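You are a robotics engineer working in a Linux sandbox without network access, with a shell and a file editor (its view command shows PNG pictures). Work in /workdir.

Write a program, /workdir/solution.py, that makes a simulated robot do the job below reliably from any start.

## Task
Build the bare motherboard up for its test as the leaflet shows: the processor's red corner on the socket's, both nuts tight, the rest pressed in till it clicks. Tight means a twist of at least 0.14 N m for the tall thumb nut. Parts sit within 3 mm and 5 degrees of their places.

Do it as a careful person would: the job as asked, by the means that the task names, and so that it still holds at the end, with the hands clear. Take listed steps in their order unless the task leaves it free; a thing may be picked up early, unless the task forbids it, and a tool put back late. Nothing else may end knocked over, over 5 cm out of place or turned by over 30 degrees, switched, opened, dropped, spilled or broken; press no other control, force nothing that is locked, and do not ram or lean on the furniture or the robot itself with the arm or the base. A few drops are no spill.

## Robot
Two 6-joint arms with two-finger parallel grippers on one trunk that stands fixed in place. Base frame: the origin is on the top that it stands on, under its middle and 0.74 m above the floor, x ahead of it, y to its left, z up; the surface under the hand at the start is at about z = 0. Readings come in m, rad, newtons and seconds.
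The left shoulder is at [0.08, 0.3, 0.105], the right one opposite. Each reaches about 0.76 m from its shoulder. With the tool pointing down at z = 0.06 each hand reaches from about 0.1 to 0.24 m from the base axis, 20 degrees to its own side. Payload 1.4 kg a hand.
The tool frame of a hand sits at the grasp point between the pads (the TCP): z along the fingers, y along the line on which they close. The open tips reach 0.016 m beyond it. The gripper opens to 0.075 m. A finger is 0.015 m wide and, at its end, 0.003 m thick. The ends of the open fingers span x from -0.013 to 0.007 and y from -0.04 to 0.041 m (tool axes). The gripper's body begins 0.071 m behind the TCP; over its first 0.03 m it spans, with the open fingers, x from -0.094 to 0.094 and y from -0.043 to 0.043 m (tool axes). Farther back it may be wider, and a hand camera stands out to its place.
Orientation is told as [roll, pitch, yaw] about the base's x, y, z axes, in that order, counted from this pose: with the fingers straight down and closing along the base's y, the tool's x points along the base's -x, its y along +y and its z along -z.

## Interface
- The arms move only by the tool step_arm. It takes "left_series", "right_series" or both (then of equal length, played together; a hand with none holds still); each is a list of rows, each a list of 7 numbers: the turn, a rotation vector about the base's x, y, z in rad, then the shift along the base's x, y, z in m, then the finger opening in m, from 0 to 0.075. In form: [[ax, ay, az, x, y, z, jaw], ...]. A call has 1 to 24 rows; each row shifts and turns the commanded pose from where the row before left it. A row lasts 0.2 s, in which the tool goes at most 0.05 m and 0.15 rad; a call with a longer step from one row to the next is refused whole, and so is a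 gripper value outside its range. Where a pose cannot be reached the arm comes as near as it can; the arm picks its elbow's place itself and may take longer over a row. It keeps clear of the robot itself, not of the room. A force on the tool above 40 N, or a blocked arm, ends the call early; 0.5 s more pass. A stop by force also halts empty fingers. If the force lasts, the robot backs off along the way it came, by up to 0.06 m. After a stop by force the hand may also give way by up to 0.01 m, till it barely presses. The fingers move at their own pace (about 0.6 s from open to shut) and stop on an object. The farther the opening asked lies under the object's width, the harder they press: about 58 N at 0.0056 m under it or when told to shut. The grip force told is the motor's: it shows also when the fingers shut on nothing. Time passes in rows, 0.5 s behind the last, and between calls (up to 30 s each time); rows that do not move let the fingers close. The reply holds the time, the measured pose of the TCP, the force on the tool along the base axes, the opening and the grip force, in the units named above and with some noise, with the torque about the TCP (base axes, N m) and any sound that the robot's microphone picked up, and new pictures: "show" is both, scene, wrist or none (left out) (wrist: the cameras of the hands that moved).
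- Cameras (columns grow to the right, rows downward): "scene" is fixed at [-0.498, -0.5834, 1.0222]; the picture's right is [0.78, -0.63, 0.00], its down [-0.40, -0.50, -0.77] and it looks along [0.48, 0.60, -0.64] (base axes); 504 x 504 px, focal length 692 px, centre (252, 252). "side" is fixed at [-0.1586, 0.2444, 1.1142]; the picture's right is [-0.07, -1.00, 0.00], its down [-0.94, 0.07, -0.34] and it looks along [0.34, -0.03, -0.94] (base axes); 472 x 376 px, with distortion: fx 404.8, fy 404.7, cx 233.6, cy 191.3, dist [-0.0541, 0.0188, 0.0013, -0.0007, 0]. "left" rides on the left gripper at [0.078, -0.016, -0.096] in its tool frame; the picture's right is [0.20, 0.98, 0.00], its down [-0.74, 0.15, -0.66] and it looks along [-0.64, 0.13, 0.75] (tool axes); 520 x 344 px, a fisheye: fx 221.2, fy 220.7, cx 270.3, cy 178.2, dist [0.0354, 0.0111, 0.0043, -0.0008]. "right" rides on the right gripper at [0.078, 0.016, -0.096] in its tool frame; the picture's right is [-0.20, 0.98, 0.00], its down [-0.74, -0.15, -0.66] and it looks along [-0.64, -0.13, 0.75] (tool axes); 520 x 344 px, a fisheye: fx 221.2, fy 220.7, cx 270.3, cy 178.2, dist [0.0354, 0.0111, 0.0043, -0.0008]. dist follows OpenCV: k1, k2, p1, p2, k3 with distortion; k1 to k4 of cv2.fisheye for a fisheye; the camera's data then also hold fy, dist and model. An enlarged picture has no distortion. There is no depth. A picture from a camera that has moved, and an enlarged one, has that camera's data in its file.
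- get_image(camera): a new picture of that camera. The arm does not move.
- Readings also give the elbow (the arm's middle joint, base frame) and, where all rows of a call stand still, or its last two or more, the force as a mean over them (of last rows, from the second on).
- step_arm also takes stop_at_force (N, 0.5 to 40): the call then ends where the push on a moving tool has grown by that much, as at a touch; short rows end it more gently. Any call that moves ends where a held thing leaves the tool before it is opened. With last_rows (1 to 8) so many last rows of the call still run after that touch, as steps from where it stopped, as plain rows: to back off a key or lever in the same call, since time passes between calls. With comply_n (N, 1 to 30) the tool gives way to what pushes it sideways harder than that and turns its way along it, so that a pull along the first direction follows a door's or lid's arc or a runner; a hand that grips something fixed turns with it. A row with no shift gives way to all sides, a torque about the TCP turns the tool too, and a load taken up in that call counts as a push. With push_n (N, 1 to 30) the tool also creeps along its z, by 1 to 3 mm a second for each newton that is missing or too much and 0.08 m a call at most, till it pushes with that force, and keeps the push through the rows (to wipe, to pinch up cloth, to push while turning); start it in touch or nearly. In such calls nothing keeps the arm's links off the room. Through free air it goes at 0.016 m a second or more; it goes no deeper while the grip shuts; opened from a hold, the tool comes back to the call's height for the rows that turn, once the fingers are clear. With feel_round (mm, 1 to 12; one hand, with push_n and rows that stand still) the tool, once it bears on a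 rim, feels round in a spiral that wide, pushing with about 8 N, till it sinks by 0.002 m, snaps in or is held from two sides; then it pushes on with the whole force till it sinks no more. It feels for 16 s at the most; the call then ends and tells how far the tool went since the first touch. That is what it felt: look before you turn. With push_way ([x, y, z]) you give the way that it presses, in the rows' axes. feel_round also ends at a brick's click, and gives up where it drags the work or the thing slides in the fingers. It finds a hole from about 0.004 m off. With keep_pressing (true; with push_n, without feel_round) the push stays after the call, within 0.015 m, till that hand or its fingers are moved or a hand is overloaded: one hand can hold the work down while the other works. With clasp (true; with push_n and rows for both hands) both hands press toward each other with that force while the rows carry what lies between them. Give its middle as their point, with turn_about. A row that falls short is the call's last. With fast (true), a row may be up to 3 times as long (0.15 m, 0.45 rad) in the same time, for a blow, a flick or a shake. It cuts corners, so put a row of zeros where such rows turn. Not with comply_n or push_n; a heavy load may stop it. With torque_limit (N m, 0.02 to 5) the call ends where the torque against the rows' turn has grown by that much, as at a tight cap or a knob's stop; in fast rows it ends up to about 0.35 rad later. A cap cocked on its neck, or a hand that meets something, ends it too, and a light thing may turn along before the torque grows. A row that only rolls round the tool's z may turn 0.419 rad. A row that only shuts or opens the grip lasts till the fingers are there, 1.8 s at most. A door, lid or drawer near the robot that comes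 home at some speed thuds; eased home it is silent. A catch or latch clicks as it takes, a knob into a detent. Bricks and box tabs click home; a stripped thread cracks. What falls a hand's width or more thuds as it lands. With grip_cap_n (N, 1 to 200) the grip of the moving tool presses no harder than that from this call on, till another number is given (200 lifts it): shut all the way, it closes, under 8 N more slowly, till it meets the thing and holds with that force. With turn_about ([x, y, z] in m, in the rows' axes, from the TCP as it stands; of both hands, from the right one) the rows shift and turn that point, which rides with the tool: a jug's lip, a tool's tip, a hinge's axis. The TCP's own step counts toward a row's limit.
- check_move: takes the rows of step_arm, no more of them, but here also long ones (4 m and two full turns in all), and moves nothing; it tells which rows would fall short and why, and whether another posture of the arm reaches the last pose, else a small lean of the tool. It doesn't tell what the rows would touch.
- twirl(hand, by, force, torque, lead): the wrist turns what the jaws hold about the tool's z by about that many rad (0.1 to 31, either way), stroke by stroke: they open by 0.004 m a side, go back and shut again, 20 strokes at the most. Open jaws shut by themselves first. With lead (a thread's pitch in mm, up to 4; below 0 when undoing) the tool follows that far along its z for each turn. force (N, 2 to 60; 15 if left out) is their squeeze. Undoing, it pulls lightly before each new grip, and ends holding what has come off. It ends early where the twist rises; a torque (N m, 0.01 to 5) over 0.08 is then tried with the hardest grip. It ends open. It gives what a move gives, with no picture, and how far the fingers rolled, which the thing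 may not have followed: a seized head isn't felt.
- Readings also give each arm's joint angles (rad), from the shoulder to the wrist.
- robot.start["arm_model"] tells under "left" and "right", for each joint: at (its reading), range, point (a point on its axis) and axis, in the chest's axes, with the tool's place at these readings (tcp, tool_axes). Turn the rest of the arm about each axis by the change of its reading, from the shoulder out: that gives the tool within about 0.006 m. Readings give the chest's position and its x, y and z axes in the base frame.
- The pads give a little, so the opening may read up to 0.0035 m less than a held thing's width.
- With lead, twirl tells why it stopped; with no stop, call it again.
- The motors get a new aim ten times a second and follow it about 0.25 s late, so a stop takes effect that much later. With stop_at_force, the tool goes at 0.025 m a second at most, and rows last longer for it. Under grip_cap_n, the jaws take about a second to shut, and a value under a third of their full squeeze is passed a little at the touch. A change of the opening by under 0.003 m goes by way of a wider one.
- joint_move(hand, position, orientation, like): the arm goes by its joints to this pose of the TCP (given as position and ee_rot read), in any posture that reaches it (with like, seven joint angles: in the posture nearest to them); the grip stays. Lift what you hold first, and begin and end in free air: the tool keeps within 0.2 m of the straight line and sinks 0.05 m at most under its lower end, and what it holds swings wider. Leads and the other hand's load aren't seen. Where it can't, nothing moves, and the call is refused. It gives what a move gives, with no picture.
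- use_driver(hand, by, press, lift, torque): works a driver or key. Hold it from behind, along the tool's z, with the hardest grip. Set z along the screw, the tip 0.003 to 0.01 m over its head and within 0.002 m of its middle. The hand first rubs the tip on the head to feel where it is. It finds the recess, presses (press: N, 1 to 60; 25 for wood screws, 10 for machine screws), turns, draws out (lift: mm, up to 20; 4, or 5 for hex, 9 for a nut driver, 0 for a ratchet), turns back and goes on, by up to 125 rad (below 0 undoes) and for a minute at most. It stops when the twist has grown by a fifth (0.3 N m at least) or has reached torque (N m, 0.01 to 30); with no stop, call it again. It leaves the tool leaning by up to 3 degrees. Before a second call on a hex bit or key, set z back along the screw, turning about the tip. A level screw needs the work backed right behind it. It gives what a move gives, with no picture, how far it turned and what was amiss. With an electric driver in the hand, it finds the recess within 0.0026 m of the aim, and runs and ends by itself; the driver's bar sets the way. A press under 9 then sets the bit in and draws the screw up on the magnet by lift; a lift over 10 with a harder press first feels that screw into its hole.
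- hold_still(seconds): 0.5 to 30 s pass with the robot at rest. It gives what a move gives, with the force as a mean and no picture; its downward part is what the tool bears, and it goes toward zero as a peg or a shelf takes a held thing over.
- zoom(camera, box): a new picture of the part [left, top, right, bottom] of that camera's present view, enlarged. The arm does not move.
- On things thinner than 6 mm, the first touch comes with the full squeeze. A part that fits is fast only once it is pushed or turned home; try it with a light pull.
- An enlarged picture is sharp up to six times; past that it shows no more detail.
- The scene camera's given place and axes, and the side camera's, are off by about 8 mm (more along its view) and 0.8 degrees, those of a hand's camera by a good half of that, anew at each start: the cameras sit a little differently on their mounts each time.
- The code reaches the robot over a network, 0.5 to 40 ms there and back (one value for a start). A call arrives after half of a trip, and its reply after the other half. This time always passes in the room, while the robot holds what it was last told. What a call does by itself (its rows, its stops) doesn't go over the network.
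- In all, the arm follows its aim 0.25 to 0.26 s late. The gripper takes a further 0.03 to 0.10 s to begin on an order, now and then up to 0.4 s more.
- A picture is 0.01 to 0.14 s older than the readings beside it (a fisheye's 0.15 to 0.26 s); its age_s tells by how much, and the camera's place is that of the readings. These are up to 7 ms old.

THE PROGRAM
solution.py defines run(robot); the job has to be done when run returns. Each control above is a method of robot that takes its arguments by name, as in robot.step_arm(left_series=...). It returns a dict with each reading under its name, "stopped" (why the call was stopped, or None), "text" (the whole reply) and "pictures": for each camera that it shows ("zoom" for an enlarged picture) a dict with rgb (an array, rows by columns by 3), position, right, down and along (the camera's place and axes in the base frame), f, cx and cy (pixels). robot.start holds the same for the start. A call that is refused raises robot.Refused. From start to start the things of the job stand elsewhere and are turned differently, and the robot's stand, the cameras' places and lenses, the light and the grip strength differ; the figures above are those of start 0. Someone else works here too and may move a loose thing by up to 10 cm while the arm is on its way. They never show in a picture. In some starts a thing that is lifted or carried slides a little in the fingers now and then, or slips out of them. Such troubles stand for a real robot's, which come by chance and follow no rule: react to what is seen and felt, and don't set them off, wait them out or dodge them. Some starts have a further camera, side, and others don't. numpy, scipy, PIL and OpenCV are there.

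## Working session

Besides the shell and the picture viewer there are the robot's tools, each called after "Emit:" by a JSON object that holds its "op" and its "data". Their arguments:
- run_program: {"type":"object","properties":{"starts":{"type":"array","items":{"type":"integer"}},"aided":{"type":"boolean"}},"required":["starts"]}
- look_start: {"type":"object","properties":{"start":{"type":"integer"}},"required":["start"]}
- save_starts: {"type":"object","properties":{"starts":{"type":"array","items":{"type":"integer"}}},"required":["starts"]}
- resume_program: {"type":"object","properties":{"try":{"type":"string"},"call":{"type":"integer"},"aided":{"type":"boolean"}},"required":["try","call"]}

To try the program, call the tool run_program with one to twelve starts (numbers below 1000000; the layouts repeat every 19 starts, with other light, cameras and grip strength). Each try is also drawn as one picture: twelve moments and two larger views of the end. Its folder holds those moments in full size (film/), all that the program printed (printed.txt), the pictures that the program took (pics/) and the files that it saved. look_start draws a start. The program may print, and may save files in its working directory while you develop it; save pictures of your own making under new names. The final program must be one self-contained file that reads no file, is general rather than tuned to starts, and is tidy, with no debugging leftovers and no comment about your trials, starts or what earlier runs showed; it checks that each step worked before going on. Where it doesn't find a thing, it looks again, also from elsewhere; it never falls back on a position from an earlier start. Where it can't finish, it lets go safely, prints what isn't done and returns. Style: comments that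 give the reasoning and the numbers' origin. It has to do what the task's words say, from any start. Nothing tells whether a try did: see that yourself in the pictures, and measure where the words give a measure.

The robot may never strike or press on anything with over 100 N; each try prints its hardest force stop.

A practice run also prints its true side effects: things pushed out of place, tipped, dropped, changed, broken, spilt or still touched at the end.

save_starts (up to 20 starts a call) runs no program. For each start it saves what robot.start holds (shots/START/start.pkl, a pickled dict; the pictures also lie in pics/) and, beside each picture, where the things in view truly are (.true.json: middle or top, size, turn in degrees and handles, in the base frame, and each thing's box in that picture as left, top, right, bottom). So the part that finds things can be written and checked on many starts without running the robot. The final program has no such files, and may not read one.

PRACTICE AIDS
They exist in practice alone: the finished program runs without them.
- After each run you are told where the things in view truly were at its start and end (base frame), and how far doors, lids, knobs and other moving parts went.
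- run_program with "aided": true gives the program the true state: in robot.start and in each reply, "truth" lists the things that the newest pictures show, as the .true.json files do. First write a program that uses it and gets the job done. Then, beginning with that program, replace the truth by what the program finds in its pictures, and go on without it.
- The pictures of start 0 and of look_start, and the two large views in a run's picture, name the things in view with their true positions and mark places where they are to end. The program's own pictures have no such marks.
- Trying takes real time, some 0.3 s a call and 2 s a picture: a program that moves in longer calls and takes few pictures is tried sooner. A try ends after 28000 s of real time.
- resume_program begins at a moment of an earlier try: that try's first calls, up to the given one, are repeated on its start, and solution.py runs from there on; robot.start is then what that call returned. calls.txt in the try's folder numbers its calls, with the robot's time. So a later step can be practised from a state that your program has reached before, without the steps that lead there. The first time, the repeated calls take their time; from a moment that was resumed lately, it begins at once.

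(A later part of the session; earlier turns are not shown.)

```bash
cd /workdir && cat src/j_arm.py src/l_plan.py src/m_handle.py
```

```text
from h_edges import *


# ---------------------------------------------------------------------------------------------
# Moving an arm and looking with its camera
# ---------------------------------------------------------------------------------------------

class Trouble(Exception):
    """A step did not work. What was in hand is made safe, and the step is begun anew."""


class Arm:
    """An arm of the bench.

    `aim` and `read` are its commanded and read tool poses in the base frame, `tool` the true one
    in the world. `load` is the thing in its fingers and `hold` that thing's pose in the tool."""

    # Drawn back and high, out of the way of the cameras and of the other arm.
    RESTING = np.array([0, -0.45, 1.5, 1.35, 0, 0])
    # About how far (m) a radian of each joint moves the farthest part of the hand.
    LEVERS = np.array([0.45, 0.45, 0.35, 0.25, 0.2, 0.14])
    # The joints' stiffness (N m per rad), from the torques read while pressing.
    STIFFNESS = np.array([80, 80, 80, 10, 10, 10])
    # What the calibration leaves unexplained, at the tool.
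    WOBBLE = spread(0.002, 0.4 * MM)

    def __init__(self, bench, side):
        start = bench.robot.start
        self.bench, self.side, self.lens = bench, side, start['pictures'][side]
        self.linkage = Linkage(start['arm_model'][side], np.array(start['chest position']))
        eye = inv(read_pose(start, side)) @ camera_pose(self.lens)
        self.calibration = Calibration(self.linkage, eye)
        self.q, self.came = self.linkage.solve(read_pose(start, side))[0], 0.0
        self.note(start)
        self.aim, self.jaw = self.read, self.opening
        self.load = self.hold = None

    def note(self, reply):
        self.read, self.opening = read_pose(reply, self.side), reply[self.side + '_opening']
        q = self.linkage.solve(self.read)[0]
        self.came = np.clip(self.came + (q[0] - self.q[0]) / 0.003, -1, 1)
        self.q, self.tool = q, self.calibration.tool(q, self.came)

    def skeleton(self, q):
        """The tool's pose, and shoulder, elbow, the forearm's two ends and the swing motor's."""
        true, base = q + self.calibration.joint_errors(q), self.calibration.base()
        tool, points, axes = self.linkage.chain(true)
        shoulder, elbow, pitch, wrist = (points[..., k, :] for k in (1, 2, 3, 4))
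        crook = elbow + 0.06 * np.cross(unit(pitch - elbow), axes[..., 2, :])
        joints = np.stack([shoulder, elbow, crook, pitch, wrist - 0.065 * axes[..., 4, :], wrist], -2)
        return base @ tool @ self.calibration.hand(), apply(base, joints)

    def bodies(self):
        """The arm as something that is in the way."""
        joints = self.skeleton(self.q)[1]
        links = [(shape, pose(joints[k], facing(joints[k + 1] - joints[k])))
                 for k, shape in ((0, LINK), (2, LINK), (4, MOTOR))]
        return hand_bodies(self.tool, self.opening) + links

    def clearance(self, q, opening, bodies, most=10 * MM, loaded=False):
        """The least distance of the arm in these postures from the bodies and from itself."""
        tool, joints = self.skeleton(q)
        hand, links = hand_centres(tool, opening), LINK_BALLS @ joints
        centres, radii = [hand, links], [HAND_RADII, np.full(len(LINK_BALLS), LINK_RADIUS)]
        if loaded and self.load:
            centres.append(apply(tool @ self.hold, self.load.shape.edge_points[:150]))
            radii.append(np.zeros(centres[-1].shape[-2]))
        own = norm(hand[..., OUTER_BALLS, None, :] - links[..., None, :7, :]) - LINK_RADIUS
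        own = (own.min(-1) - HAND_RADII[OUTER_BALLS]).min(-1)
        return np.minimum(own, clearance(np.concatenate(centres, -2), np.concatenate(radii), bodies, most))

    def play(self, aims):
        """Sends these aims as rows, with the fingers told to be at `jaw`."""
        aims = np.array([self.aim, *aims])
        rows = [[*map(float, step), float(np.clip(self.jaw, 0, WIDEST))]
                for step in step_between(aims[:-1], aims[1:])]
        for first in range(0, len(rows), 24):
            reply = self.bench.call('step_arm', **{self.side + '_series': rows[first:first + 24]})
            if reply['stopped']:
                self.aim = self.read
                raise Trouble(reply['stopped'])
        self.aim = aims[-1]

    def follow(self, postures):
        """Goes through postures by straight joint moves, in rows a tenth short of their limits."""
        aims = []
        for start, end in zip([self.linkage.solve(self.aim)[0], *postures], postures):
            for count in itertools.count(1):
                tools = self.linkage.tool(np.linspace(start, end, count + 1))
                shift, turn = gap_between(tools[:-1], tools[1:])
                if shift.max() < 0.045 and turn.max() < 0.135:
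                    break
            # A short last row lets the lagging arm catch up before it turns a corner.
            aims += [*tools[1:-1], self.linkage.tool(end + (start - end) * 0.2 / count), tools[-1]]
        self.play(aims)

    def slide(self, aim, pace=15 * MM, rest=0):
        """Moves the aim along a straight line at this pace a row, and rests there for some rows."""
        step = step_between(self.aim, aim)
        count = int(max(norm(step[3:]) / pace, norm(step[:3]) / 0.1)) + 1
        self.play([*nudged(self.aim, np.outer(np.arange(count) + 1, step / count))] + [aim] * rest)

    def route(self, goal):
        """Postures that lead to the goal 15 mm clear of everything, or less near tight ends."""
        bodies, ends = self.bench.bodies(self), np.array([self.q, goal])
        opening = self.opening if self.load else max(self.opening, self.jaw)
        tight = self.clearance(ends, opening, bodies, 15 * MM, True) - 1 * MM

        def free(a, b):
            q = np.linspace(a, b, int(np.abs(a - b) @ self.LEVERS / (15 * MM)) + 2)
            wanted = np.minimum((tight + 0.1 * norm((q[:, None] - ends) * self.LEVERS)).min(1), 15 * MM)
            return (self.clearance(q, opening, bodies, 16 * MM, True) > wanted).all()

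        if free(*ends):
            return [goal]
        random = self.bench.random
        trees = [[[self.q]], [[goal]]]
        for wild in np.linspace(0.2, 1.2, 80):
            via = self.q + random.uniform(-0.1, 1.1) * (goal - self.q)
            via[1:5] += random.uniform(0.1, 2.5 * wild) * (self.RESTING - via)[1:5] / (1 + wild)
            via = np.clip(via + random.normal(size=6) * 0.3 * wild ** 2,
                          self.linkage.low + 0.1, self.linkage.high - 0.1)
            reached = []
            for tree in trees:
                nearest = tree[:1] + sorted(tree[1:], key=lambda path: norm(path[-1] - via))[:2]
                reached.append(next((path + [via] for path in nearest if free(path[-1], via)), None))
                tree += reached[-1:] if reached[-1] else []
            if all(reached):
                return reached[0][1:] + reached[1][-2::-1]
        raise Trouble('the %s arm finds no free way' % self.side)

    def travel(self, goal):
        if np.abs(goal - self.q).max() > 0.02:
            self.follow(self.route(goal))
        if np.abs(goal - self.q).max() > 0.06:
            self.bench.log('AGAIN', (goal - self.q) * 1e3)
            self.aim = self.read
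            self.follow(self.route(goal))
        if np.abs(goal - self.q).max() > 0.1:
            raise Trouble('the %s arm did not get where it was sent' % self.side)

    def posture(self, tool):
        q, room = self.calibration.posture(tool)
        if room < -0.05:
            raise Trouble('out of the %s arm\'s reach' % self.side)
        return q

    def glide(self, tool, pace=15 * MM):
        """A straight move to a near pose."""
        self.slide(self.linkage.tool(self.posture(tool)), pace)

    def settle(self, tool, point=TIP * Z, within=(0.6 * MM,) * 3, angle=0.008):
        """Glides to a pose and corrects until a point of the tool is that near along the world's axes.

        The joints stick and slip by some thousandths of a radian, so each correction is a new
        throw; the demands ease a little with each."""
        self.glide(tool, 8 * MM)
        wanted = self.aim
        for tries in range(20):
            miss = (apply(tool, point) - apply(self.tool, point)) / within
            if max(norm(miss[:2]), abs(miss[2]), gap_between(self.tool, tool)[1] / angle) < 1 + tries / 10:
                return
            here = self.linkage.tool(self.calibration.posture(self.tool)[0])
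            self.slide(nudged(self.aim, step_between(here, wanted)))
            if gap_between(self.aim, wanted)[0] > 10 * MM:
                break
        raise Trouble('the %s hand is held off its place' % self.side)

    def leaning(self, tool, point, force):
        """The aim with which a point of the tool, held at this pose, presses with this force alone.

        The wrist is far softer than the rest, so an aim that is merely too deep would tip the hand."""
        q = self.posture(tool)
        read, points, axes = self.linkage.chain(q)
        torques = force @ np.cross(axes, apply(read, point) - points).T
        return self.linkage.tool(q + torques / self.STIFFNESS)

    def set_jaw(self, jaw):
        self.jaw = jaw
        self.play([self.aim] * 2)

    def view(self, points, *sought):
        """An enlarged picture that takes in these points."""
        self.bench.wait()
        camera = self.tool @ self.calibration.eye
        local = apply(inv(camera), points)
        flat = np.clip(local[:, :2] / np.maximum(local[:, 2:], 0.01), -1.1, 1.1)
        corners = np.array(list(itertools.product(*zip(flat.min(0), flat.max(0)))))
        angle = np.arctan(norm(corners))[:, None]
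        bent = unit(corners) * angle * (1 + self.lens['dist'][0] * angle ** 2) * self.lens['f']
        # The enlarged picture spans the box's corners, so the innermost of them bound the box.
        left, top, right, bottom = bent[:2, 0].max(), bent[::2, 1].max(), bent[2:, 0].min(), bent[1::2, 1].min()
        picture = self.bench.zoom(self.side, np.array([left, top]), np.array([right, bottom]))
        doubt = (self.calibration.camera_covariance(self.q, self.came)
                 + carried(self.WOBBLE, camera[:3, 3] - self.tool[:3, 3]))
        blockers = self.bench.bodies(self, *sought) + hand_bodies(self.tool, self.opening)[:2]
        return View(picture, camera, doubt, blockers)

    def viewpoint(self, points, distance, earlier=(), sought=()):
        """The best posture from which to see these points, and its cost.

        Best is near to the present posture, about that far off, unlike the earlier eyes, and not
        from straight above, where flat faces glare."""
        random, count, target = self.bench.random, 4000, points.mean(0)
        out = target - apply(self.bench.base, self.linkage.foot)
        angles = random.normal(size=(3, count, 1)) * [[[0.5]], [[0.4]], [[1.3]]]
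        turns = (rot(Z * np.arctan2(out[1], out[0])) @ rot(Y * (angles[0] - 0.25)) @ rot(X * angles[1])
                 @ rot(Z * angles[2]) @ np.diag([-1.0, 1, -1]))
        # The camera sees past its own fingertips from 0.25 rad above its axis on.
        rays = unit(random.uniform((-0.3, -0.65, 1), (0.3, -0.4, 1), (count, 3)))
        far = np.exp(random.uniform(-0.4, 1.1, count) * random.random(count))
        ahead = apply(self.calibration.eye, rays * (distance * far)[:, None])
        tools = pose(target - np.einsum('nij,nj->ni', turns, ahead), turns)
        q, room = self.calibration.posture(tools)
        eyes = apply(tools, self.calibration.eye[:3, 3])
        ways = unit(eyes - target)
        costs = (1.5 * norm((q - self.q) * self.LEVERS) + 2 * np.abs(np.log(far))
                 + 4 * (np.arcsin(ways[:, 2]) - 55 * DEG) ** 2 + np.where(room > 0.1, 0, np.inf))
        for eye in earlier:
            costs += 2 * np.exp(-(norm(ways - unit(eye - target)) / 0.5) ** 2)
        best = np.argsort(costs)[:min(np.isfinite(costs).sum(), 150)]
        gaps = self.clearance(q[best], max(self.opening, self.jaw), self.bench.bodies(self), 20 * MM, True)
        best = best[gaps >= 20 * MM][:20]
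        if not len(best):
            return None, np.inf
        blockers = self.bench.bodies(self, *sought)
        costs = costs[best] + [4 * hidden(points, eye, blockers).mean() for eye in eyes[best]]
        return q[best[np.argmin(costs)]], costs.min()

    def learn_from(self, view, tries=40):
        """Fits the board in a view. Gives its pose there, and improves the calibration by it."""
        seen, left, quality = fit_edges(view, BOARD, np.eye(4), carried(view.doubt, -view.eye), tries, 700)
        if quality < 0.45:
            return None
        camera = inv(seen) @ view.camera
        doubt = carried(left, view.eye) + carried(self.WOBBLE, view.eye - self.tool[:3, 3])
        self.calibration.sights.append((self.q, self.came, camera, whitener(doubt)))
        self.calibration.learn()
        self.tool = self.calibration.tool(self.q, self.came)
        return self.tool @ self.calibration.eye @ inv(camera)

    def find_fingers(self):
        """Sets the camera's place on the hand by a look at the fingers, wide and nearly shut."""
        eye = self.calibration.eye
        views = []
        for jaw in (WIDEST, 20 * MM):
            self.set_jaw(jaw)
            shape = hand_bodies(self.tool, self.opening)[0][0]
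            view = self.view(apply(self.tool, around(shape.corners[shape.corners[:, 2] > -0.02], 10 * MM)))
            view.camera, view.blockers = eye, [(PALM, np.eye(4))]
            views.append((view, shape))
        frame, doubt = np.eye(4), carried(spread(0.003, 5 * MM), -eye[:3, 3])
        for view, shape in views:
            frame, doubt, quality = fit_edges(view, shape, frame, 2 * doubt, 300)
        if quality > 0.4:
            self.calibration.eye = inv(frame) @ eye
        return quality > 0.4
from k_bench import *


# ---------------------------------------------------------------------------------------------
# Planning the grips that take a part from where it lies to its seat. Costs stand for risk: about
# 0.5 for a good grip, about 1 for a millimetre of clearance, 2.5 for a change of grip.
# ---------------------------------------------------------------------------------------------

STANDOFF = 30 * MM  # a hand comes and goes this far along its fingers
SLACK = 5 * MM      # and is opened this much wider than its grip
REGRIP = 2.5


def backed(tool, by=STANDOFF):
    return tool @ pose(-by * Z)


def gap_cost(gap):
    return np.where(gap > -0.2 * MM, 1.5 / (np.maximum(gap / MM, -0.2) + 0.5), np.inf)


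def room_cost(room):
    return np.where(room > 0.04, 0.05 / np.maximum(room, 0.04), np.inf)


def reach_costs(bench, thing, frame, lift):
    """For each arm and grip, the cost of getting the hand to the part at this pose, and both away."""
    tools, widths, _ = thing.kind.grips
    costs = np.full((2, len(tools)), np.inf)
    downward = np.flatnonzero((frame @ tools)[:, 2, 2] < -0.4)
    at = frame @ tools[downward]
    way = np.stack([backed(at, by) for by in (0, 0.3 * STANDOFF, 0.6 * STANDOFF, STANDOFF)]
                   + [shifted(at, lift * Z)], 1)
    for arm, row in zip(bench.arms, costs):
        q, room = arm.calibration.posture(way)
        within = room.min(1) > 0.04
        if within.any():
            grips = downward[within]
            bodies = bench.bodies(thing, *bench.arms)
            gaps = arm.clearance(q[within], widths[grips, None] + SLACK, bodies, 8 * MM).min(1)
            row[grips] = gap_cost(gaps) + room_cost(room[within].min(1)) + 1 + at[within, 2, 2]
    return costs


@lru_cache(None)
def sharing_costs(kind):
    """For each two grips, the cost of having both hands on the part at once."""
    tools, widths, _ = kind.grips
    centres = hand_centres(tools, widths + SLACK)
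    # Only the fingers are placed to the millimetre; the rest of the hands keep farther apart.
    radii = HAND_RADII + np.clip(-0.15 * HAND_BALLS[:, 2], 0, 12 * MM)
    gaps = np.full((len(tools),) * 2, -1.0)
    for k, (tool, width) in enumerate(zip(tools, widths)):
        apart = np.flatnonzero(tools[:k, :3, 2] @ tool[:3, 2] < 0.55)
        if len(apart):
            gaps[k, apart] = clearance(centres[apart], radii, hand_bodies(tool, width + SLACK), 8 * MM)
    return 2 * gap_cost(np.maximum(gaps, gaps.T) - 0.5 * MM)


def meeting_pose(bench, thing, grips):
    """A pose of the part in the air at which the left and the right hand can take these grips."""
    tools, widths, _ = thing.kind.grips
    random, count = bench.random, 4000
    places = apply(bench.base, random.uniform((0.17, -0.1, 0.13), (0.38, 0.1, 0.33), (count, 3)))
    frames = pose(places, Rotation.random(count, random).as_matrix()) @ pose(-thing.shape.middle)
    rooms = np.ones(count)
    for arm, grip in zip(bench.arms, grips):
        for by in (0, 1.5 * STANDOFF):
            rooms = np.minimum(rooms, arm.calibration.posture(backed(frames @ tools[grip], by))[1])
            frames, rooms = frames[rooms > 0.12], rooms[rooms > 0.12]
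    bodies = bench.bodies(thing, *bench.arms)
    for frame in frames[np.argsort(-rooms)[:30]]:
        if all(arm.clearance(arm.posture(backed(frame @ tools[grip], by)), widths[grip], bodies, 25 * MM) >= 25 * MM
               for arm, grip in zip(bench.arms, grips) for by in (0, 1.5 * STANDOFF)):
            return frame
    return None


def free_spots(bench, thing):
    """Level places on the mat or the table with room for the part and the fingers."""
    spots = np.array(list(itertools.product(np.arange(-220, 130, 15), np.arange(-310, 311, 15), [0]))) * MM
    reach = norm(thing.shape.half[:2]) + 8 * MM
    outside = (np.abs(spots - MAT.middle) - MAT.half)[:, :2].max(1)
    spots[outside < 0, 2] = MAT_TOP * MM
    spots = spots[np.abs(outside) > reach]
    bodies = [body for body in bench.bodies(thing, *bench.arms) if body[0] not in (MAT, TABLE)]
    return spots[clearance(spots[:, None] + 10 * MM * Z, reach, bodies, 12 * MM) >= 12 * MM]


def resting_poses(bench, thing):
    """Where the part may be stood upright for a new grip: between the arms, or in front of one."""
    spots = free_spots(bench, thing)
    if not thing.kind.stands or not len(spots):
        return []
    wanted = apply(bench.base, np.array([(0.22, 0, 0), (0.25, 0.15, 0), (0.25, -0.15, 0)]))
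    spots = spots[np.unique(norm(spots - wanted[:, None]).argmin(1))]
    return [pose(spot, rot(Z * yaw)) for spot in spots for yaw in np.arange(8) * np.pi / 4]


def plan_grips(bench, thing, seat, shunned):
    """The cheapest chain of (how, arm, grip, the part's pose) that ends in the seat.

    It begins with the grip of the hand that holds the part, if one does. `shunned` adds a cost to
    each arm's grips that have gone wrong before."""
    kind = thing.kind
    tools, _, own = kind.grips
    own = own + shunned
    holder = next((arm for arm in bench.arms if arm.load is thing), None)
    if holder:
        first = np.full(own.shape, np.inf)
        shift, turn = gap_between(tools, inv(holder.hold))
        first[bench.arms.index(holder), np.argmin(shift + 0.03 * turn)] = 0
    else:
        first = reach_costs(bench, thing, thing.pose, STANDOFF)
    goals = pose(seat) @ kind.turns
    lasts = np.array([reach_costs(bench, thing, shifted(goal, kind.drop * Z), kind.entry + 15 * MM)
                      for goal in goals])
    # A part goes in best from straight above its middle.
    lasts += 3 * (1 + tools[:, 2, 2]) + norm(apply(tools, 0.7 * TIP * Z)[:, :2]) / 0.04
    direct = (first + own + lasts.min(0)).min() < 2 * REGRIP
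    rests = [] if direct else resting_poses(bench, thing)
    resting = np.array([reach_costs(bench, thing, rest, STANDOFF) for rest in rests] + [np.inf * np.ones_like(own)])
    sharing = np.full((len(tools),) * 2, np.inf) if direct else sharing_costs(kind).copy()
    meetings = {}
    for _ in range(60):
        # ahead[k] is the cost from each grip on, with k changes of grip at the most.
        ahead = [own + lasts.min(0)]
        for _ in range(3):
            handed = np.array([(sharing + ahead[-1][1]).min(1), (sharing.T + ahead[-1][0]).min(1)])
            rested = (resting + (resting + ahead[-1]).min((1, 2), keepdims=True)).min(0)
            ahead.append(np.minimum(ahead[0], own + REGRIP + np.minimum(handed, rested)))
        total = first + ahead.pop()
        if not np.isfinite(total.min()):
            break
        side, grip = np.unravel_index(np.argmin(total), total.shape)
        chain = [('hold' if holder else 'pick', bench.arms[side], grip, thing.pose)]
        while ahead and chain[-1][3] is not None:
            later = ahead.pop()
            handed = (sharing.T if side else sharing)[grip] + later[1 - side]
            rested = resting[:, side, grip, None, None] + resting + later
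            if lasts[:, side, grip].min() <= REGRIP + min(handed.min(), rested.min()):
                break
            if rested.min() < handed.min():
                rest, side, grip = np.unravel_index(np.argmin(rested), rested.shape)
                chain.append(('rest', bench.arms[side], grip, rests[rest]))
                continue
            pair = (np.argmin(handed), grip) if side else (grip, np.argmin(handed))
            if pair not in meetings:
                meetings[pair] = meeting_pose(bench, thing, pair)
            if meetings[pair] is None:
                left, right = (gap_between(tools, tools[k])[1] < 0.1 for k in pair)
                sharing[np.ix_(left, right)] = np.inf
            side, grip = 1 - side, pair[1 - side]
            chain.append(('hand', bench.arms[side], grip, meetings[pair]))
        if chain[-1][3] is not None:
            bench.plan_cost = total.min()
            return chain + [('seat', bench.arms[side], grip, goals[np.argmin(lasts[:, side, grip])])]
    raise Trouble('no grip takes it to its seat')
from l_plan import *


# ---------------------------------------------------------------------------------------------
# Handling
# ---------------------------------------------------------------------------------------------

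def in_tool_axes(tool, turn, shift, origin):
    """A pose covariance from spreads about and along the tool's axes, at its pads."""
    doubt = carried(spread(np.array(turn), np.array(shift) * MM), turn=tool[:3, :3])
    return carried(doubt, origin[:3, 3] - apply(tool, 0.7 * TIP * Z))


def check_hold(arm):
    """Measures how the load sits in the fingers, where it may have slid."""
    thing = arm.load
    if arm.opening < arm.width - max(1 * MM, 0.2 * arm.width):
        arm.load = None
        raise Trouble('it has slipped out of the fingers')
    view = arm.view(thing.points(10 * MM), thing)
    fits = [fit_edges(view, thing.shape, thing.pose, in_tool_axes(arm.tool, turn, shift, thing.pose), tries)
            for turn, shift, tries in (((0.02, 0.03, 0.02), (1, 0.6, 0.8), 30), ((0.05, 0.15, 0.05), (4, 0.7, 4), 200))]
    frame, doubt, quality = fits[int(fits[1][2] > fits[0][2] + 0.06)]
    arm.bench.log('hold', thing.name, [round(f[2], 2) for f in fits], step_between(arm.hold, inv(arm.tool) @ frame) / MM, view=view, thing=(thing.shape, frame))
    if quality < 0.3:
        raise Trouble('it does not sit in the fingers as it should')
    thing.pose, arm.hold = frame, inv(arm.tool) @ frame


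def take(arm, thing, grip):
    """Comes to the thing, looks at it once more from there, and shuts the fingers on it."""
    tool, width = thing.kind.grips[0][grip], thing.kind.grips[1][grip]
    arm.jaw = width + SLACK
    arm.travel(arm.posture(backed(thing.pose @ tool)))
    view = arm.view(thing.points(10 * MM), thing)
    doubt = thing.doubt + carried(view.doubt, thing.pose[:3, 3] - view.eye)
    seen, _, quality = fit_edges(view, thing.shape, thing.pose, doubt)
    arm.bench.log('take', thing.name, round(quality, 2), step_between(thing.pose, seen) / MM, view=view, thing=(thing.shape, seen))
    if quality < 0.35:
        raise Trouble('it is no longer where it was seen')
    target = seen @ tool
    for by, within in ((14 * MM, 1.2 * MM), (0, 0.7 * MM)):
        arm.settle(backed(target, by), within=(within,) * 3, angle=0.015)
    arm.set_jaw(0)
    arm.bench.log('shut', arm.opening / MM, width / MM)
    if abs(arm.opening + 1 * MM - width) > 3 * MM or arm.opening < 0.2 * MM:
        raise Trouble('the fingers did not shut on it')
    arm.load, arm.hold, arm.width = thing, inv(tool), arm.opening


def let_go(arm):
    arm.set_jaw(arm.width + SLACK + 1 * MM)
    arm.load = None
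    arm.glide(backed(arm.tool))


def pick(arm, thing, grip):
    take(arm, thing, grip)
    arm.glide(shifted(arm.tool, STANDOFF * Z), 6 * MM)
    check_hold(arm)


def hand_over(giver, taker, thing, grip, frame):
    giver.travel(giver.posture(frame @ inv(giver.hold)))
    check_hold(giver)
    camera = giver.tool @ giver.calibration.eye
    thing.doubt = (carried(giver.calibration.camera_covariance(giver.q, giver.came), thing.pose[:3, 3] - camera[:3, 3])
                   + spread(0.01, 1 * MM))
    take(taker, thing, grip)
    let_go(giver)
    check_hold(taker)


def hover(arm, goal):
    """Brings the load to just over its seat. Gives the seat's pose as this arm has it there."""
    thing, entry = arm.load, arm.load.kind.entry
    arm.travel(arm.posture(shifted(goal, (entry + 15 * MM) * Z) @ inv(arm.hold)))
    board = arm.learn_from(arm.view(around(goal[:3, 3], 0.09)))
    arm.bench.log('board', None if board is None else step_between(goal, board @ goal) / MM)
    thing.pose = arm.tool @ arm.hold
    goal = goal if board is None else board @ goal
    check_hold(arm)
    for above, within in ((7 * MM, (1 * MM, 1 * MM, 3 * MM)), (2.5 * MM, (0.5 * MM, 0.5 * MM, 1.2 * MM))):
        arm.settle(shifted(goal, (entry + above) * Z) @ inv(arm.hold), arm.hold[:3, 3], within)
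    return goal
```

```bash
cd /workdir && cat dev/rec.py dev/exp1.py dev/tposes.py dev/mv.py dev/show_truth.py dev/data.py
```

```text
"""dev harness: logging robot wrapper + checkpoints"""
import sys,os,pickle,time,glob,traceback; sys.path.insert(0,'/workdir/src'); sys.path.insert(0,'/workdir/dev')
import numpy as np, cv2
np.set_printoptions(precision=1,suppress=True,linewidth=170)
SKIP=('time_s','left_','right_','chest ','left joints allow','right joints allow','truth')
class Rec:
    def __init__(s,robot): s._r=robot; s.start=robot.start; s.Refused=robot.Refused; s.n=0; s.f=open('log.txt','w',buffering=1); s.t=0; s.last=robot.start; s.nv=0; s.t0=time.time(); os.makedirs('v',exist_ok=True); s.all=open('replies.pkl','wb')
    def __getattr__(s,name):
        fn=getattr(s._r,name)
        def call(**kw):
            try: r=fn(**kw)
            except s.Refused as e: s.log('REFUSED',name,e); raise
            s.n+=1
            if 'time_s' in r: s.t=r['time_s']; s.last=r
            if 'truth' in r and r['truth']: s.truth=r['truth']
            pickle.dump((name,kw,{k:v for k,v in r.items() if k!='pictures'}),s.all); s.all.flush()
            extra=[l for l in (r.get('text') or '').split('\n') if l and not l.startswith(SKIP)] if name not in('zoom','get_image') else []
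            if extra or r.get('stopped'): s.log('  >',name,{k:v for k,v in kw.items() if 'series' not in k},' | '.join(extra))
            return r
        return call
    def log(s,*a,view=None,thing=None):
        if view is not None:
            s.nv+=1; a=a+('v%d'%s.nv,)
            im=((view.rgb/255)**.7*255).astype(np.uint8)
            if thing is not None:
                for u in view.edges_of(thing[0],thing[1],400)[1]:
                    u=np.round(u).astype(int); im[u[1]:u[1]+2,u[0]:u[0]+2]=(255,0,255)
            cv2.imwrite('v/%d.jpg'%s.nv,im[...,::-1],[1,90]); dump((view,thing),'v/%d.pkl'%s.nv)
        print('#%d t%.0f c%.0f'%(s.n,s.t,time.process_time()),*[round(float(x),2) if isinstance(x,(float,np.floating)) else ([round(float(y),2) for y in x] if isinstance(x,list) and x and isinstance(x[0],float) else x) for x in a],file=s.f)
def _named():
    m=sys.modules.get('f_parts'); d={}
    for k,v in vars(m).items():
        if type(v).__name__ in('Shape','Kind') and k.isupper():
            d[k]=v
            if type(v).__name__=='Kind': d[k+'.shape']=v.shape
    return d
class P(pickle.Pickler):
    def persistent_id(s,o):
        if isinstance(o,Rec): return 'robot'
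        if getattr(o,'__func__',None) is Rec.log: return 'log'
        if type(o).__name__=='View': return ('view',dict(rgb=o.rgb,f=o.f,cx=o.centre[0]+.5,cy=o.centre[1]+.5),o.camera,o.doubt,o.blockers)
        if id(o) in s.ids: return s.ids[id(o)]
        if type(o).__name__=='Shape' and len(o.solids)==4 and abs(o.corners[:,2].max()-.016)<1e-9: return ('fingers',round((o.solids[0].corners[0,1]*1e3+.16)*4)/2)
def dump(o,path):
    with open(path,'wb') as f: p=P(f); p.ids={id(v):k for k,v in _named().items()}; p.dump(o)
class U(pickle.Unpickler):
    def persistent_load(s,k):
        if k=='robot': return s.robot
        if k=='log': return s.robot.log if s.robot else (lambda *a,**k:print(*a))
        if k[0]=='view': import h_edges; return h_edges.View(*k[1:])
        if k[0]=='fingers': return sys.modules['f_parts'].finger_shape(k[1])
        return _named()[k]
def undump(path,robot=None):
    import f_parts
    with open(path,'rb') as f: u=U(f); u.robot=robot; return u.load()
def rundir(a):
    x,y=a.split('_'); return (glob.glob('/workdir/runs/%03d_*start%s'%(int(x),y))+glob.glob('/workdir/runs/%03d_*start%s_*'%(int(x),y)))[0]
def replies(a):
    out=[]
    with open(rundir(a)+'/replies.pkl','rb') as f:
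        while True:
            try: out.append(pickle.load(f))
            except EOFError: return out
import os; os.environ['OMP_NUM_THREADS']='1'
from rec import *
from m_handle import *
from tposes import NAMES
from cal_parts import hyps
from pcal import truth,board_at
np.set_printoptions(precision=1,suppress=True,linewidth=170)
def begin(robot,st):
    b=Bench(robot); b.log=robot.log; b.set_base(pose(-board_at(st))); L,R=b.arms
    R.slide(nudged(R.aim,[0,-.35,0,0,0,.11]),.03); L.slide(shifted(L.aim,.02*Z))
    for a in (R,L):
        a.travel(np.r_[a.q[0]*.5,Arm.RESTING[1:]]); e=a.calibration.eye; ok=a.find_fingers(); b.log('fingers',a.side,ok,step_between(e,a.calibration.eye)/MM)
    b.survey=[]
    for a in (L,R):
        b.calibrate(a); c=a.calibration
        b.log('cal',len(c.sights),np.abs([step_between(c.camera(q,k)@inv(C),np.eye(4)) for q,k,C,_ in c.sights]).mean(0)/MM)
        tiles=[(x,y) for k,y in enumerate((-290,-110,70,230,390)) for x in (-150,90)[::1-2*(k%2)]]
        for x,y in (tiles if a is L else tiles[::-1]):
            t=np.array([x,y,12])*MM
            if (apply(inv(b.base),t)[1]>-.03)!=(a is L): continue
            pts=t+np.array([(u,v,0) for u in np.linspace(-.12,.12,5) for v in np.linspace(-.1,.1,5)]); eyes=[]
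            for k in range(2):
                q,cost=a.viewpoint(pts,.27,eyes)
                if q is None: b.log('no view',x,y); continue
                a.travel(q); v=a.view(pts); eyes.append(v.eye); b.log('survey',x,y,cost,view=v)
        a.travel(Arm.RESTING)
    return b
def inspect(b,th,t):
    at=t['at']; pts=around(at,th.shape.radius*1.2+.012); V=[]
    a=min(b.arms,key=lambda a:norm(apply(b.base,a.linkage.foot)-at))
    b.other(a).travel(Arm.RESTING)
    for k in range(2):
        q,c=a.viewpoint(pts,.16,[v.eye for v in V],[th]); a.travel(q); V.append(a.view(pts,th))
    Rs,sd=hyps(t); c=[]
    for R in Rs:
        F,D,q=measure(V,th.shape,pose(at-R@th.shape.middle,R),carried(spread(sd,.001),-R@th.shape.middle),40); c.append((q.mean(),F,D))
    q,th.pose,th.doubt=max(c,key=lambda x:x[0])
    for v in V: b.log('inspect',th.name,q,(apply(th.pose,th.shape.middle)-at)/MM,view=v,thing=(th.shape,th.pose))
def where(b,a,goal,tag):
    r=b.robot.last
    b.log(tag,step_between(goal,a.tool@a.hold)/MM,'F',r[a.side+'_force'],'op',a.opening/MM); pickle.dump((a.side,a.linkage.solve(a.aim)[0],a.q,a.linkage.chain(a.q),r[a.side+'_torque'],r[a.side+'_force']),open('stiff.pkl','ab'))
def do(b,th,t,seat):
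    inspect(b,th,t)
    chain=plan_grips(b,th,seat,np.zeros((2,len(th.kind.grips[0]))))
    b.log('plan',b.plan_cost,[(h,a.side,int(g)) for h,a,g,f in chain])
    for how,a,g,F in chain:
        if how!='hand': 
            if not b.other(a).load: b.other(a).travel(Arm.RESTING)
        if how=='pick': pick(a,th,g)
        if how=='hand': hand_over(b.other(a),a,th,g,F)
        if how=='rest':
            h=[x for x in b.arms if x.load][0]; h.travel(h.posture(shifted(F,.02*Z)@inv(h.hold))); h.settle(shifted(F,.003*Z)@inv(h.hold),within=(2*MM,2*MM,MM)); h.glide(shifted(h.tool,-.004*Z),2*MM); let_go(h); th.pose=F; th.doubt=spread(.02,.002)
            if h is not a: h.travel(Arm.RESTING)
            pick(a,th,g)
        if how=='seat':
            goal=hover(a,F); where(b,a,goal,'hover'); dump((b,th,goal),'ck_%d_hover.pkl'%b.robot.n)
            pt=a.hold[:3,3]; n0=b.clicks
            def level(): return shifted(goal,max(th.pose[2,3]-goal[2,3],-3*MM)*Z)@inv(a.hold)
            a.slide(shifted(a.aim,-(th.kind.entry-th.kind.drop+4*MM)*Z),2.5*MM); where(b,a,goal,'down')
            if th.kind is not FRAME:
                a.slide(a.leaning(level(),pt,-3*Z),4*MM); where(b,a,goal,'3N')
                a.play(a.leaning(level(),pt,np.array([(2*np.cos(x),2*np.sin(x),-3) for x in np.arange(8)*np.pi/3]+[(0,0,-3)]))); where(b,a,goal,'wiggle')
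            if th.kind is NUT:
                a.slide(a.leaning(level(),pt,-1*Z),4*MM)
                r=b.call('twirl',hand=a.side,by=25,force=20,torque=.2,lead=.7); where(b,a,goal,'twirl'); a.load=None; a.jaw=a.opening; a.aim=a.read; a.glide(backed(a.tool))
            else:
                if th.kind not in (FRAME,COOLER,PROCESSOR):
                  for f in (8,14,20,26,32,37):
                    a.slide(a.leaning(level(),pt,-f*Z),10*MM,2); where(b,a,goal,'push%d'%f)
                    if b.clicks>n0: break
                if th.kind is not FRAME: a.glide(level()); where(b,a,goal,'after')
                let_go(a)
            th.pose=F; v=a.view(th.points(.012),th); G,_,q=fit_edges(v,th.shape,goal,spread(.03,.002),100)
            b.log('seated?',q,step_between(goal,G)/MM,[((np.array(x['centre'])-board_at(b.st)-th.shape.middle)/MM,x['yaw'],x['tilt']) for x in b.robot.truth if x['name']==t['name']],view=v,thing=(th.shape,G))
def run(robot):
    st=int(os.getcwd().split('start')[-1].split('_')[0]); robot=Rec(robot)
    b=begin(robot,st); b.st=st; T=[t for t in truth(st) if t['name'] in NAMES]; todo=[]
    for th in b.things:
        t=next((t for t in T if NAMES[t['name']] is th.kind),None)
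        if t is None: continue
        T=[x for x in T if x is not t]; R=hyps(t)[0][0]; th.pose=pose(t['at']-R@th.shape.middle,R); todo.append((th,t,th.kind.seats[sum(x[0].kind is th.kind for x in todo)]))
    b.todo=todo
    while b.todo:
        dump(b,'ck_%d.pkl'%robot.n); th,t,seat=b.todo.pop(0)
        try: do(b,th,t,seat)
        except Trouble as e:
            b.log('TROUBLE',e)
            for a in b.arms:
                if a.load and a.opening>.0003 and a.tool[2,3]>.13: return
                a.load=None; a.slide(a.read); a.set_jaw(a.opening+.006)
                if a.tool[2,3]<.13: a.glide(backed(a.tool,.02))
"""rough true poses of all parts for each layout, for offline planner tests"""
from data import *
from f_parts import *
from pcal import truth,board_at
NAMES={'test processor':PROCESSOR,'socket frame':FRAME,'heat sink cooler':COOLER,'tall thumb nut':NUT,'clip-on fan':FAN,'silver memory stick':MEMORY,'square heat sink':SQUARE_SINK,'long heat sink':LONG_SINK,'boot stick':BOOT_STICK,'start button plug':BUTTON,'buzzer':BUZZER,'graphics card':GRAPHICS_CARD,'network card':NETWORK_CARD}
if __name__=='__main__':
    import json,glob
    for s in (1,3,8,12,16):
        for f in sorted(glob.glob(f'/workdir/shots/{s}/pics/*scene.true.json')):
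            for t in json.load(open(f))['things']:
                if 'card' in t['name'] or t.get('tilt',0)>5: print(s,t)
import sys; sys.path.insert(0,'/workdir/dev')
from mont import mont
# usage: mv.py cols scale run:n,n,n run:n-m
cols,scale=int(sys.argv[1]),float(sys.argv[2]); F=[]
import glob
for a in sys.argv[3:]:
    r,ns=a.split(':'); x,y=r.split('_'); d=glob.glob('/workdir/runs/%03d_*start%s'%(int(x),y))+glob.glob('/workdir/runs/%03d_*start%s_*'%(int(x),y))
    for n in ns.split(','):
        k=[int(i) for i in n.split('-')]; F+=['%s/v/%d.jpg'%(d[0],i) for i in range(k[0],k[-1]+1)]
mont(F,'/tmp/m.png',cols,scale)
import json,glob,pickle,sys
import numpy as np
from collections import defaultdict
def truth(s):
    th={}
    for f in glob.glob(f'shots/{s}/pics/*.true.json'):
        for t in json.load(open(f))['things']:
            th[(t['name'],tuple(t['centre']))]=t
    return list(th.values())
if __name__=='__main__':
    short={'test processor':'cpu','socket frame':'frm','heat sink cooler':'cool','tall thumb nut':'nut','clip-on fan':'fan','silver memory stick':'mem','graphics card':'gfx','network card':'net','square heat sink':'sq','long heat sink':'lng','boot stick':'boot','buzzer':'buz','start button plug':'btn'}
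    for group in (['cpu','frm','cool','mem','boot'],['nut','fan','sq','lng'],['gfx','net','buz','btn']):
        print(group,'(mm rel. to board centre; x,y,z,yaw,tilt)')
        for s in range(19):
            T=truth(s)
            c=[t for t in T if t['name']=='test processor'][0]['centre']
            b=np.array([c[0]+.115,c[1]+.178,0])
            out=f'{s} B({b[0]*1000:.0f},{b[1]*1000:.0f}) '
            for g in group:
                for t in T:
                    if short.get(t['name'])==g:
                        p=(np.array(t['centre'])-b)*1000
                        out+=f"{g}[{p[0]:.0f} {p[1]:.0f} {p[2]:.0f} {t['yaw']:.0f} {t['tilt']}] "
            print(out)
import sys,pickle; sys.path.insert(0,'/workdir/src'); sys.path.insert(0,'/workdir/dev')
from b_kinematics import *
from mont import mont
np.set_printoptions(precision=4,suppress=True,linewidth=170)
def load(s,run='004'): return pickle.load(open(f'/workdir/runs/{run}_start{s}/log.pkl','rb'))
def start(s): return pickle.load(open(f'/workdir/shots/{s}/start.pkl','rb'))
def campose(p):
    R=np.array([p['right'],p['down'],p['along']]).T; u,_,v=np.linalg.svd(R)
    return pose(p['position'],u@v)
```

```bash
cd /workdir && grep -v "stops so far" runs/008_start6/log.txt | grep -v survey | cut -c1-200 | head -80; echo ======; grep -v "stops so far" runs/008_start9/log.txt | grep -v survey | cut -c1-200 | head -20; tail -5 runs/008_start9/printed.txt; tail -5 runs/008_start6/printed.txt
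```

```text
#9 t8 c1 fingers right True [-13.4 -10.3   0.5  -3.6  -3.    1.3]
#16 t15 c1 fingers left True [ 0.7 -3.7 -8.3  4.4 -5.8  0.6]
#41 t54 c2 cal 8 [1.1 1.2 0.8 0.2 0.2 0.2]
#102 t137 c4 cal 8 [1.5 1.7 0.6 0.2 0.2 0.1]
#133 t177 c5 inspect long heat sink 0.93 [0.6 0.5 0.9] v21
#133 t177 c5 inspect long heat sink 0.93 [0.6 0.5 0.9] v22
#133 t177 c5 plan 1.52 [('pick', 'left', 174), ('seat', 'left', 174)]
#136 t183 c5 take long heat sink 0.94 [ 3.5  3.3  1.7 -0.   0.7 -0.1] v23
#141 t188 c5 shut 13.1 14.0
#144 t191 c5 hold long heat sink [0.89, 0.79] [-53.   -8.2 -40.3  -0.3   2.2   1.3] v24
#148 t198 c5 board [-0.8  0.4 -0.1 -0.1 -0.1 -0. ]
#149 t198 c5 hold long heat sink [0.86, 0.78] [-25.9  -0.9 -15.1  -0.1   0.7   0.1] v25
#152 t200 c5 hover [ 3.3  0.1  1.9  0.2 -0.1  6.5] F [1.7, -1.0, 1.0] op 13.1
#153 t202 c6 down [3.3 0.1 1.9 0.1 0.  2.5] F [1.9, -1.5, 2.3] op 13.1
#154 t202 c6 3N [ 0.  -3.5  0.6  0.3  0.1  2.7] F [5.1, -3.4, 4.8] op 13.1
#155 t205 c6 wiggle [-3.5  2.5 -3.   0.9 -2.1  2. ] F [-4.0, 3.9, -0.1] op 13.1
#156 t206 c6 push8 [-1.7  0.4 -2.2  1.3 -1.9  1.5] F [1.1, 1.8, 7.7] op 13.1
#157 t207 c6 push14 [-3.5  2.4 -2.2  1.3 -1.4  0.9] F [1.2, -0.6, 13.8] op 13.1
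#158 t209 c6 push20 [-6.4  2.9  3.1  0.4 -1.7 -0.2] F [1.1, -0.6, 19.6] op 13.1
#159 t210 c6 push26 [-5.7 12.6  4.9 -1.7 -1.2 -2.5] F [0.0, 0.6, 22.9] op 13.1
#160 t211 c6 push32 [-6.8 26.1 10.  -2.9 -0.6 -7.6] F [0.1, 1.3, 29.0] op 13.1
#161 t213 c6 push37 [-4.7 27.9  9.7 -2.9 -0.4 -8.4] F [1.9, -0.1, 33.2] op 13.1
#162 t215 c6 after [-25.5   0.7  10.1   0.7  -2.8   2.2] F [2.5, -1.4, 0.5] op 13.1
#166 t218 c6 seated? 0.97 [11.9 -6.3 -0.  -0.4  2.2  3.4] [(array([ 55., -40.,  34.]), -90.0, 0)] v26
#173 t230 c6 inspect square heat sink 0.95 [-0.5  1.   0.4] v27
#173 t230 c6 inspect square heat sink 0.95 [-0.5  1.   0.4] v28
#173 t230 c6 plan 1.23 [('pick', 'left', 121), ('seat', 'left', 121)]
#176 t234 c6 take square heat sink 0.94 [ 1.9  1.5 -1.2  0.3  0.4  0.1] v29
#181 t238 c6 shut 31.1 32.0
#184 t241 c6 hold square heat sink [0.82, 0.82] [  5.3 -17.3   0.3  -1.1  -0.2  -0.7] v30
#187 t245 c6 board [-0.4 -0.2  1.5  0.4  0.5 -0.2]
#188 t245 c7 hold square heat sink [0.81, 0.81] [ 1.5 15.5 -2.2  0.3 -0.   0.3] v31
#195 t251 c7 hover [ 1.2 -0.4  0.2 -0.1  0.3  4.9] F [2.2, -1.2, 0.8] op 31.1
#196 t252 c7 down [-3.7 -2.3 -0.8  0.  -0.4  1.4] F [-1.4, -0.6, 1.4] op 31.1
#197 t253 c7   > step_arm {} heard: snap
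#197 t253 c7 3N [ 0.4  4.6  0.6 -0.4 -0.5  0.3] F [-2.4, -0.8, -2.1] op 31.1
#198 t255 c7 wiggle [ 0.4  4.8  2.1 -0.7 -1.5  0.2] F [-1.3, 1.6, 1.2] op 30.8
#199 t256 c7 push8 [ 2.4  4.7  2.7 -0.5 -0.7  0.1] F [0.1, 0.7, 6.8] op 30.8
#200 t257 c7 push14 [ 2.3  2.7  1.7 -0.2 -0.6 -0.2] F [1.1, -0.6, 13.9] op 30.8
#201 t258 c7 push20 [ 2.3  2.7  1.2 -0.2 -0.5 -0.6] F [-0.3, -0.5, 19.1] op 30.8
#202 t260 c7 push26 [ 2.3  2.7  1.2 -0.1 -0.4 -1. ] F [-0.1, -0.2, 25.6] op 30.8
#203 t261 c7 push32 [ 9.6 16.4  1.7 -2.1  0.7 -4.6] F [-0.1, -0.3, 28.1] op 30.8
#204 t262 c7 push37 [ 7.6 16.5  2.8 -2.4  0.4 -6.8] F [-0.9, 0.0, 33.2] op 31.1
#205 t263 c7 after [-6.5  6.8  2.  -1.1 -0.8 -1.3] F [-2.6, -0.8, -2.0] op 31.1
#209 t266 c7 seated? 0.94 [ 3.9 -5.3 -2.  -1.2 -0.6  0.6] [(array([-68. ,  86. ,  32.5]), 90.0, 0)] v32
#216 t276 c7 inspect processor 0.84 [ 0.4 -0.7 -0.9] v33
#216 t276 c7 inspect processor 0.84 [ 0.4 -0.7 -0.9] v34
#216 t276 c7 plan 3.5 [('pick', 'left', 10), ('seat', 'left', 10)]
#220 t285 c7 take processor 0.91 [-2.9  1.8  6.3  1.3  0.4  0.5] v35
#226 t290 c7 shut 28.8 29.7
#229 t293 c7 hold processor [0.82, 0.81] [ 0.7  1.3 -2.2  1.6  0.2 -0.6] v36
#229 t293 c8 TROUBLE the left arm finds no free way
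#234 t299 c9 TROUBLE the left arm finds no free way
======
#9 t8 c1 fingers right True [ -1.5   1.6  -3.9   6.1   2.5 -10.2]
#16 t14 c1 fingers left True [ 4.6  4.   2.7  3.   3.1 -0. ]
#40 t47 c2 cal 8 [1.4 0.7 0.8 0.1 0.2 0.2]
    self.follow(self.route(goal))
                ~~~~~~~~~~^^^^^^
  File "/workdir/src/j_arm.py", line 130, in route
    raise Trouble('the %s arm finds no free way' % self.side)
j_arm.Trouble: the right arm finds no free way
    self.slide(self.linkage.tool(self.posture(tool)), pace)
                                 ~~~~~~~~~~~~^^^^^^
  File "/workdir/src/j_arm.py", line 145, in posture
    raise Trouble('out of the %s arm\'s reach' % self.side)
j_arm.Trouble: out of the left arm's reach
```

```bash
cd /workdir && grep -v "stops so far: [0-9]*$" runs/008_start17/log.txt | grep -v survey | grep -E "plan|TROUBLE|take|shut|hold|seated|>|twirl" | cut -c1-220 | head -120
```

```text
#136 t186 c5 plan 2.84 [('pick', 'left', 208), ('seat', 'left', 208)]
#140 t194 c5 take long heat sink 0.87 [-6.6  0.1 -0.4 -0.3 -0.7  0.3] v23
#145 t198 c5 shut 12.9 14.0
#148 t201 c5 hold long heat sink [0.86, 0.87] [-8.6  3.1 -3.9  0.1 -0.1  0.1] v24
#152 t206 c5 hold long heat sink [0.85, 0.65] [ 5.4  1.6  1.   0.1 -0.1 -0.1] v25
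#163 t218 c5   > step_arm {} heard: snap
#173 t232 c5 seated? 0.8 [-0.3 -5.2  1.7  0.2  0.5  1.1] [(array([ 55., -40.,  33.]), 90.0, 0)] v26
#179 t240 c6 plan 1.2 [('pick', 'left', 121), ('seat', 'left', 121)]
#182 t243 c6 take square heat sink 0.96 [-0.8  1.4  2.   0.2  0.9 -0.1] v29
#187 t248 c6 shut 30.9 32.0
#190 t251 c6 hold square heat sink [0.83, 0.83] [-1.9  2.4 -0.7 -1.1 -0.1  0.4] v30
#194 t254 c6 hold square heat sink [0.83, 0.83] [-0.2 -1.4 -0.5 -0.1 -0.   0.1] v31
#205 t265 c6   > step_arm {} heard: snap
#215 t275 c6 seated? 0.93 [ 2.7 -3.1 -1.7 -0.6  0.6  0.8] [(array([-68. ,  86. ,  32.5]), 90.0, 0)] v32
#222 t285 c6 plan 3.44 [('pick', 'left', 10), ('seat', 'left', 10)]
#226 t292 c6 take processor 0.91 [-4.3 10.9 -3.2 -0.3 -1.1  1.3] v35
#239 t302 c6 shut 28.8 29.7
#242 t305 c7 hold processor [0.23, 0.42] [ 67.5 102.6 -35.2  -0.   -1.8  11.1] v36
#243 t306 c7   > step_arm {} stopped in row 1 (left hand): the held thing left the tool; the commanded pose is now the measured one
#243 t306 c7 TROUBLE stopped in row 1 (left hand): the held thing left the tool; the commanded pose is now the measured one
#255 t321 c7 plan 1.86 [('pick', 'left', 172), ('seat', 'left', 172)]
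#256 t325 c8 TROUBLE the left arm finds no free way
#266 t337 c8 plan 1.48 [('pick', 'right', 99), ('seat', 'right', 99)]
#270 t345 c8 take cooler 0.75 [-3.6  7.4 -5.  -1.2 -1.   0.9] v41
#277 t351 c8 shut 53.4 53.4
#280 t353 c8 hold cooler [0.78, 0.63] [  2.2 -14.5  -1.5  -0.2   0.1   0.7] v42
#280 t353 c10 TROUBLE the right arm finds no free way
#291 t367 c10 plan 1.63 [('pick', 'left', 133), ('seat', 'left', 133)]
#295 t375 c10 take thumb nut 0.88 [ 4.3  0.6  0.7  0.2 -0.3  1.3] v45
#300 t380 c10 shut 15.9 18.0
#303 t382 c10 hold thumb nut [0.9, 0.91] [ 5.2  0.7  9.8 -0.3 -0.3  0.2] v46
#307 t386 c11 hold thumb nut [0.88, 0.88] [-3.9 -0.9 -2.6  0.4  0.1  1.4] v47
#318 t455 c11   > twirl {'hand': 'left', 'by': 25, 'force': 20, 'torque': 0.2, 'lead': 0.7} fingers rolled: 1.745 | strokes: 2 | stopped: the grip shut on nothing
#318 t455 c11 twirl [  348.5  -175.4 -1450.6     6.6     0.9    -5.5] F [-0.7, -0.3, -0.7] op 0.0
#321 t457 c11 seated? 0.4 [-107.1  -73.3   -0.5   -1.4    1.7    4.9] [(array([  5. , -17. ,  23.5]), -22.0, 78), (array([ 123. , -153. ,   12.5]), -162.0, 0)] v48
#328 t470 c11 plan 1.74 [('pick', 'right', 162), ('seat', 'right', 162)]
#328 t470 c12 TROUBLE the right arm finds no free way
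#339 t485 c13 plan 1.32 [('pick', 'left', 174), ('seat', 'left', 174)]
#343 t494 c13 take fan 0.9 [-1.1  0.4  2.   0.   0.1  1.2] v53
#353 t502 c13 shut 48.9 50.0
#356 t505 c13 hold fan [0.86, 0.86] [-5.3 -3.2  0.2 -0.8 -0.1 -0.8] v54
#360 t509 c14 hold fan [0.87, 0.87] [ 1.9  0.5  0.5  0.1 -0.  -0.1] v55
#380 t531 c14 seated? 0.36 [116.4 -10.6  62.1   4.5   4.8  -2.6] [(array([  6. , -56. ,  41.5]), -87.0, 28)] v56
#387 t544 c15 plan 1.21 [('pick', 'right', 191), ('seat', 'right', 191)]
#390 t548 c15 take memory stick 0.89 [-2.3  2.3 -2.8 -1.4 -1.5  1.7] v59
#399 t555 c15 shut 4.5 5.2
#402 t558 c15 hold memory stick [0.91, 0.69] [-3.6  2.  -2.3  0.6  0.5  0.2] v60
#406 t563 c15 hold memory stick [0.91, 0.9] [ 0.2 -1.7  2.2 -0.  -0.  -0.5] v61
#418 t575 c15   > step_arm {} heard: snap
#424 t584 c15   > step_arm {} stops so far: 1 | stopped in row 4 (right hand): the arm was blocked; the commanded pose is now the measured one
#424 t584 c15 TROUBLE stopped in row 4 (right hand): the arm was blocked; the commanded pose is now the measured one
#435 t597 c16 plan 1.18 [('pick', 'right', 191), ('seat', 'right', 191)]
#438 t601 c17 take memory stick 0.91 [-3.8 -2.7 -0.6 -0.8 -1.2  0.5] v64
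#442 t604 c17 TROUBLE the right hand is held off its place
#454 t620 c17 plan 1.25 [('pick', 'left', 50), ('seat', 'left', 50)]
#458 t625 c17 take boot stick 0.88 [ 5.4 -4.1 -2.3  0.5  1.5  1.3] v67
#467 t633 c17 shut 6.9 8.0
#470 t635 c17 hold boot stick [0.91, 0.92] [-20.7 -52.    1.6   0.3  -0.   -1.3] v68
#475 t640 c17 hold boot stick [0.9, 0.87] [  0.3 -14.7   7.3  -0.9   0.    1.4] v69
#492 t659 c17 seated? 0.95 [24.6 10.8 17.7 -0.4  1.8  4. ] [(array([-22.,  35.,  32.]), -89.0, 3)] v70
#499 t667 c18 plan 1.1 [('pick', 'left', 75), ('seat', 'left', 75)]
#504 t675 c18 take start button 0.96 [ 0.6 -0.6  0.6  0.3  0.1  0.3] v73
#509 t680 c18 shut 14.1 15.0
#512 t682 c18 hold start button [0.85, 0.85] [-21.9 -12.8 -11.6  -0.1   0.2  -0.5] v74
#518 t691 c18 hold start button [0.83, 0.83] [ 4.2 12.6 -4.1  0.6 -0.1 -0.3] v75
#537 t712 c18 seated? 0.87 [  5.6   6.8 -12.2  -0.4   1.1   0.6] [(array([-18., 101.,  32.]), 89.0, 0)] v76
#544 t721 c19 plan 1.47 [('pick', 'left', 301), ('seat', 'left', 301)]
#548 t727 c19 take buzzer 0.9 [-5.4  2.  -3.2 -0.2 -0.6  0.2] v79
#557 t734 c19 shut 11.7 13.0
#560 t737 c19 hold buzzer [0.9, 0.9] [-22.1 -24.4  -8.3  -0.7   0.3   0.6] v80
#565 t741 c19 hold buzzer [0.91, 0.91] [ 3.7  0.9 -2.1 -0.  -0.1  0. ] v81
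#584 t761 c19 seated? 0.95 [-0.6  0.9 -9.6 -0.5 -0.1  0.7] [(array([-78.,  50.,  32.]), -90.0, 0)] v82
#591 t770 c23 plan 7.08 [('pick', 'left', 189), ('hand', 'right', 13), ('seat', 'right', 13)]
#595 t779 c23 take graphics card 0.94 [0.3 0.5 1.3 0.1 0.6 0.3] v85
#601 t784 c23 shut 63.3 63.7
#604 t787 c23 hold graphics card [0.91, 0.91] [ 0.5 -3.  -1.6 -0.2 -0.3 -0.4] v86
#608 t794 c24 hold graphics card [0.9, 0.89] [ 9.9 -3.4  1.3 -0.1 -0.   0.3] v87
#611 t798 c24 take graphics card 0.91 [ 4.1 -6.4  8.5 -1.9  1.1 -1.3] v88
#613 t800 c24 TROUBLE the right hand is held off its place
#625 t818 c28 TROUBLE no grip takes it to its seat
```

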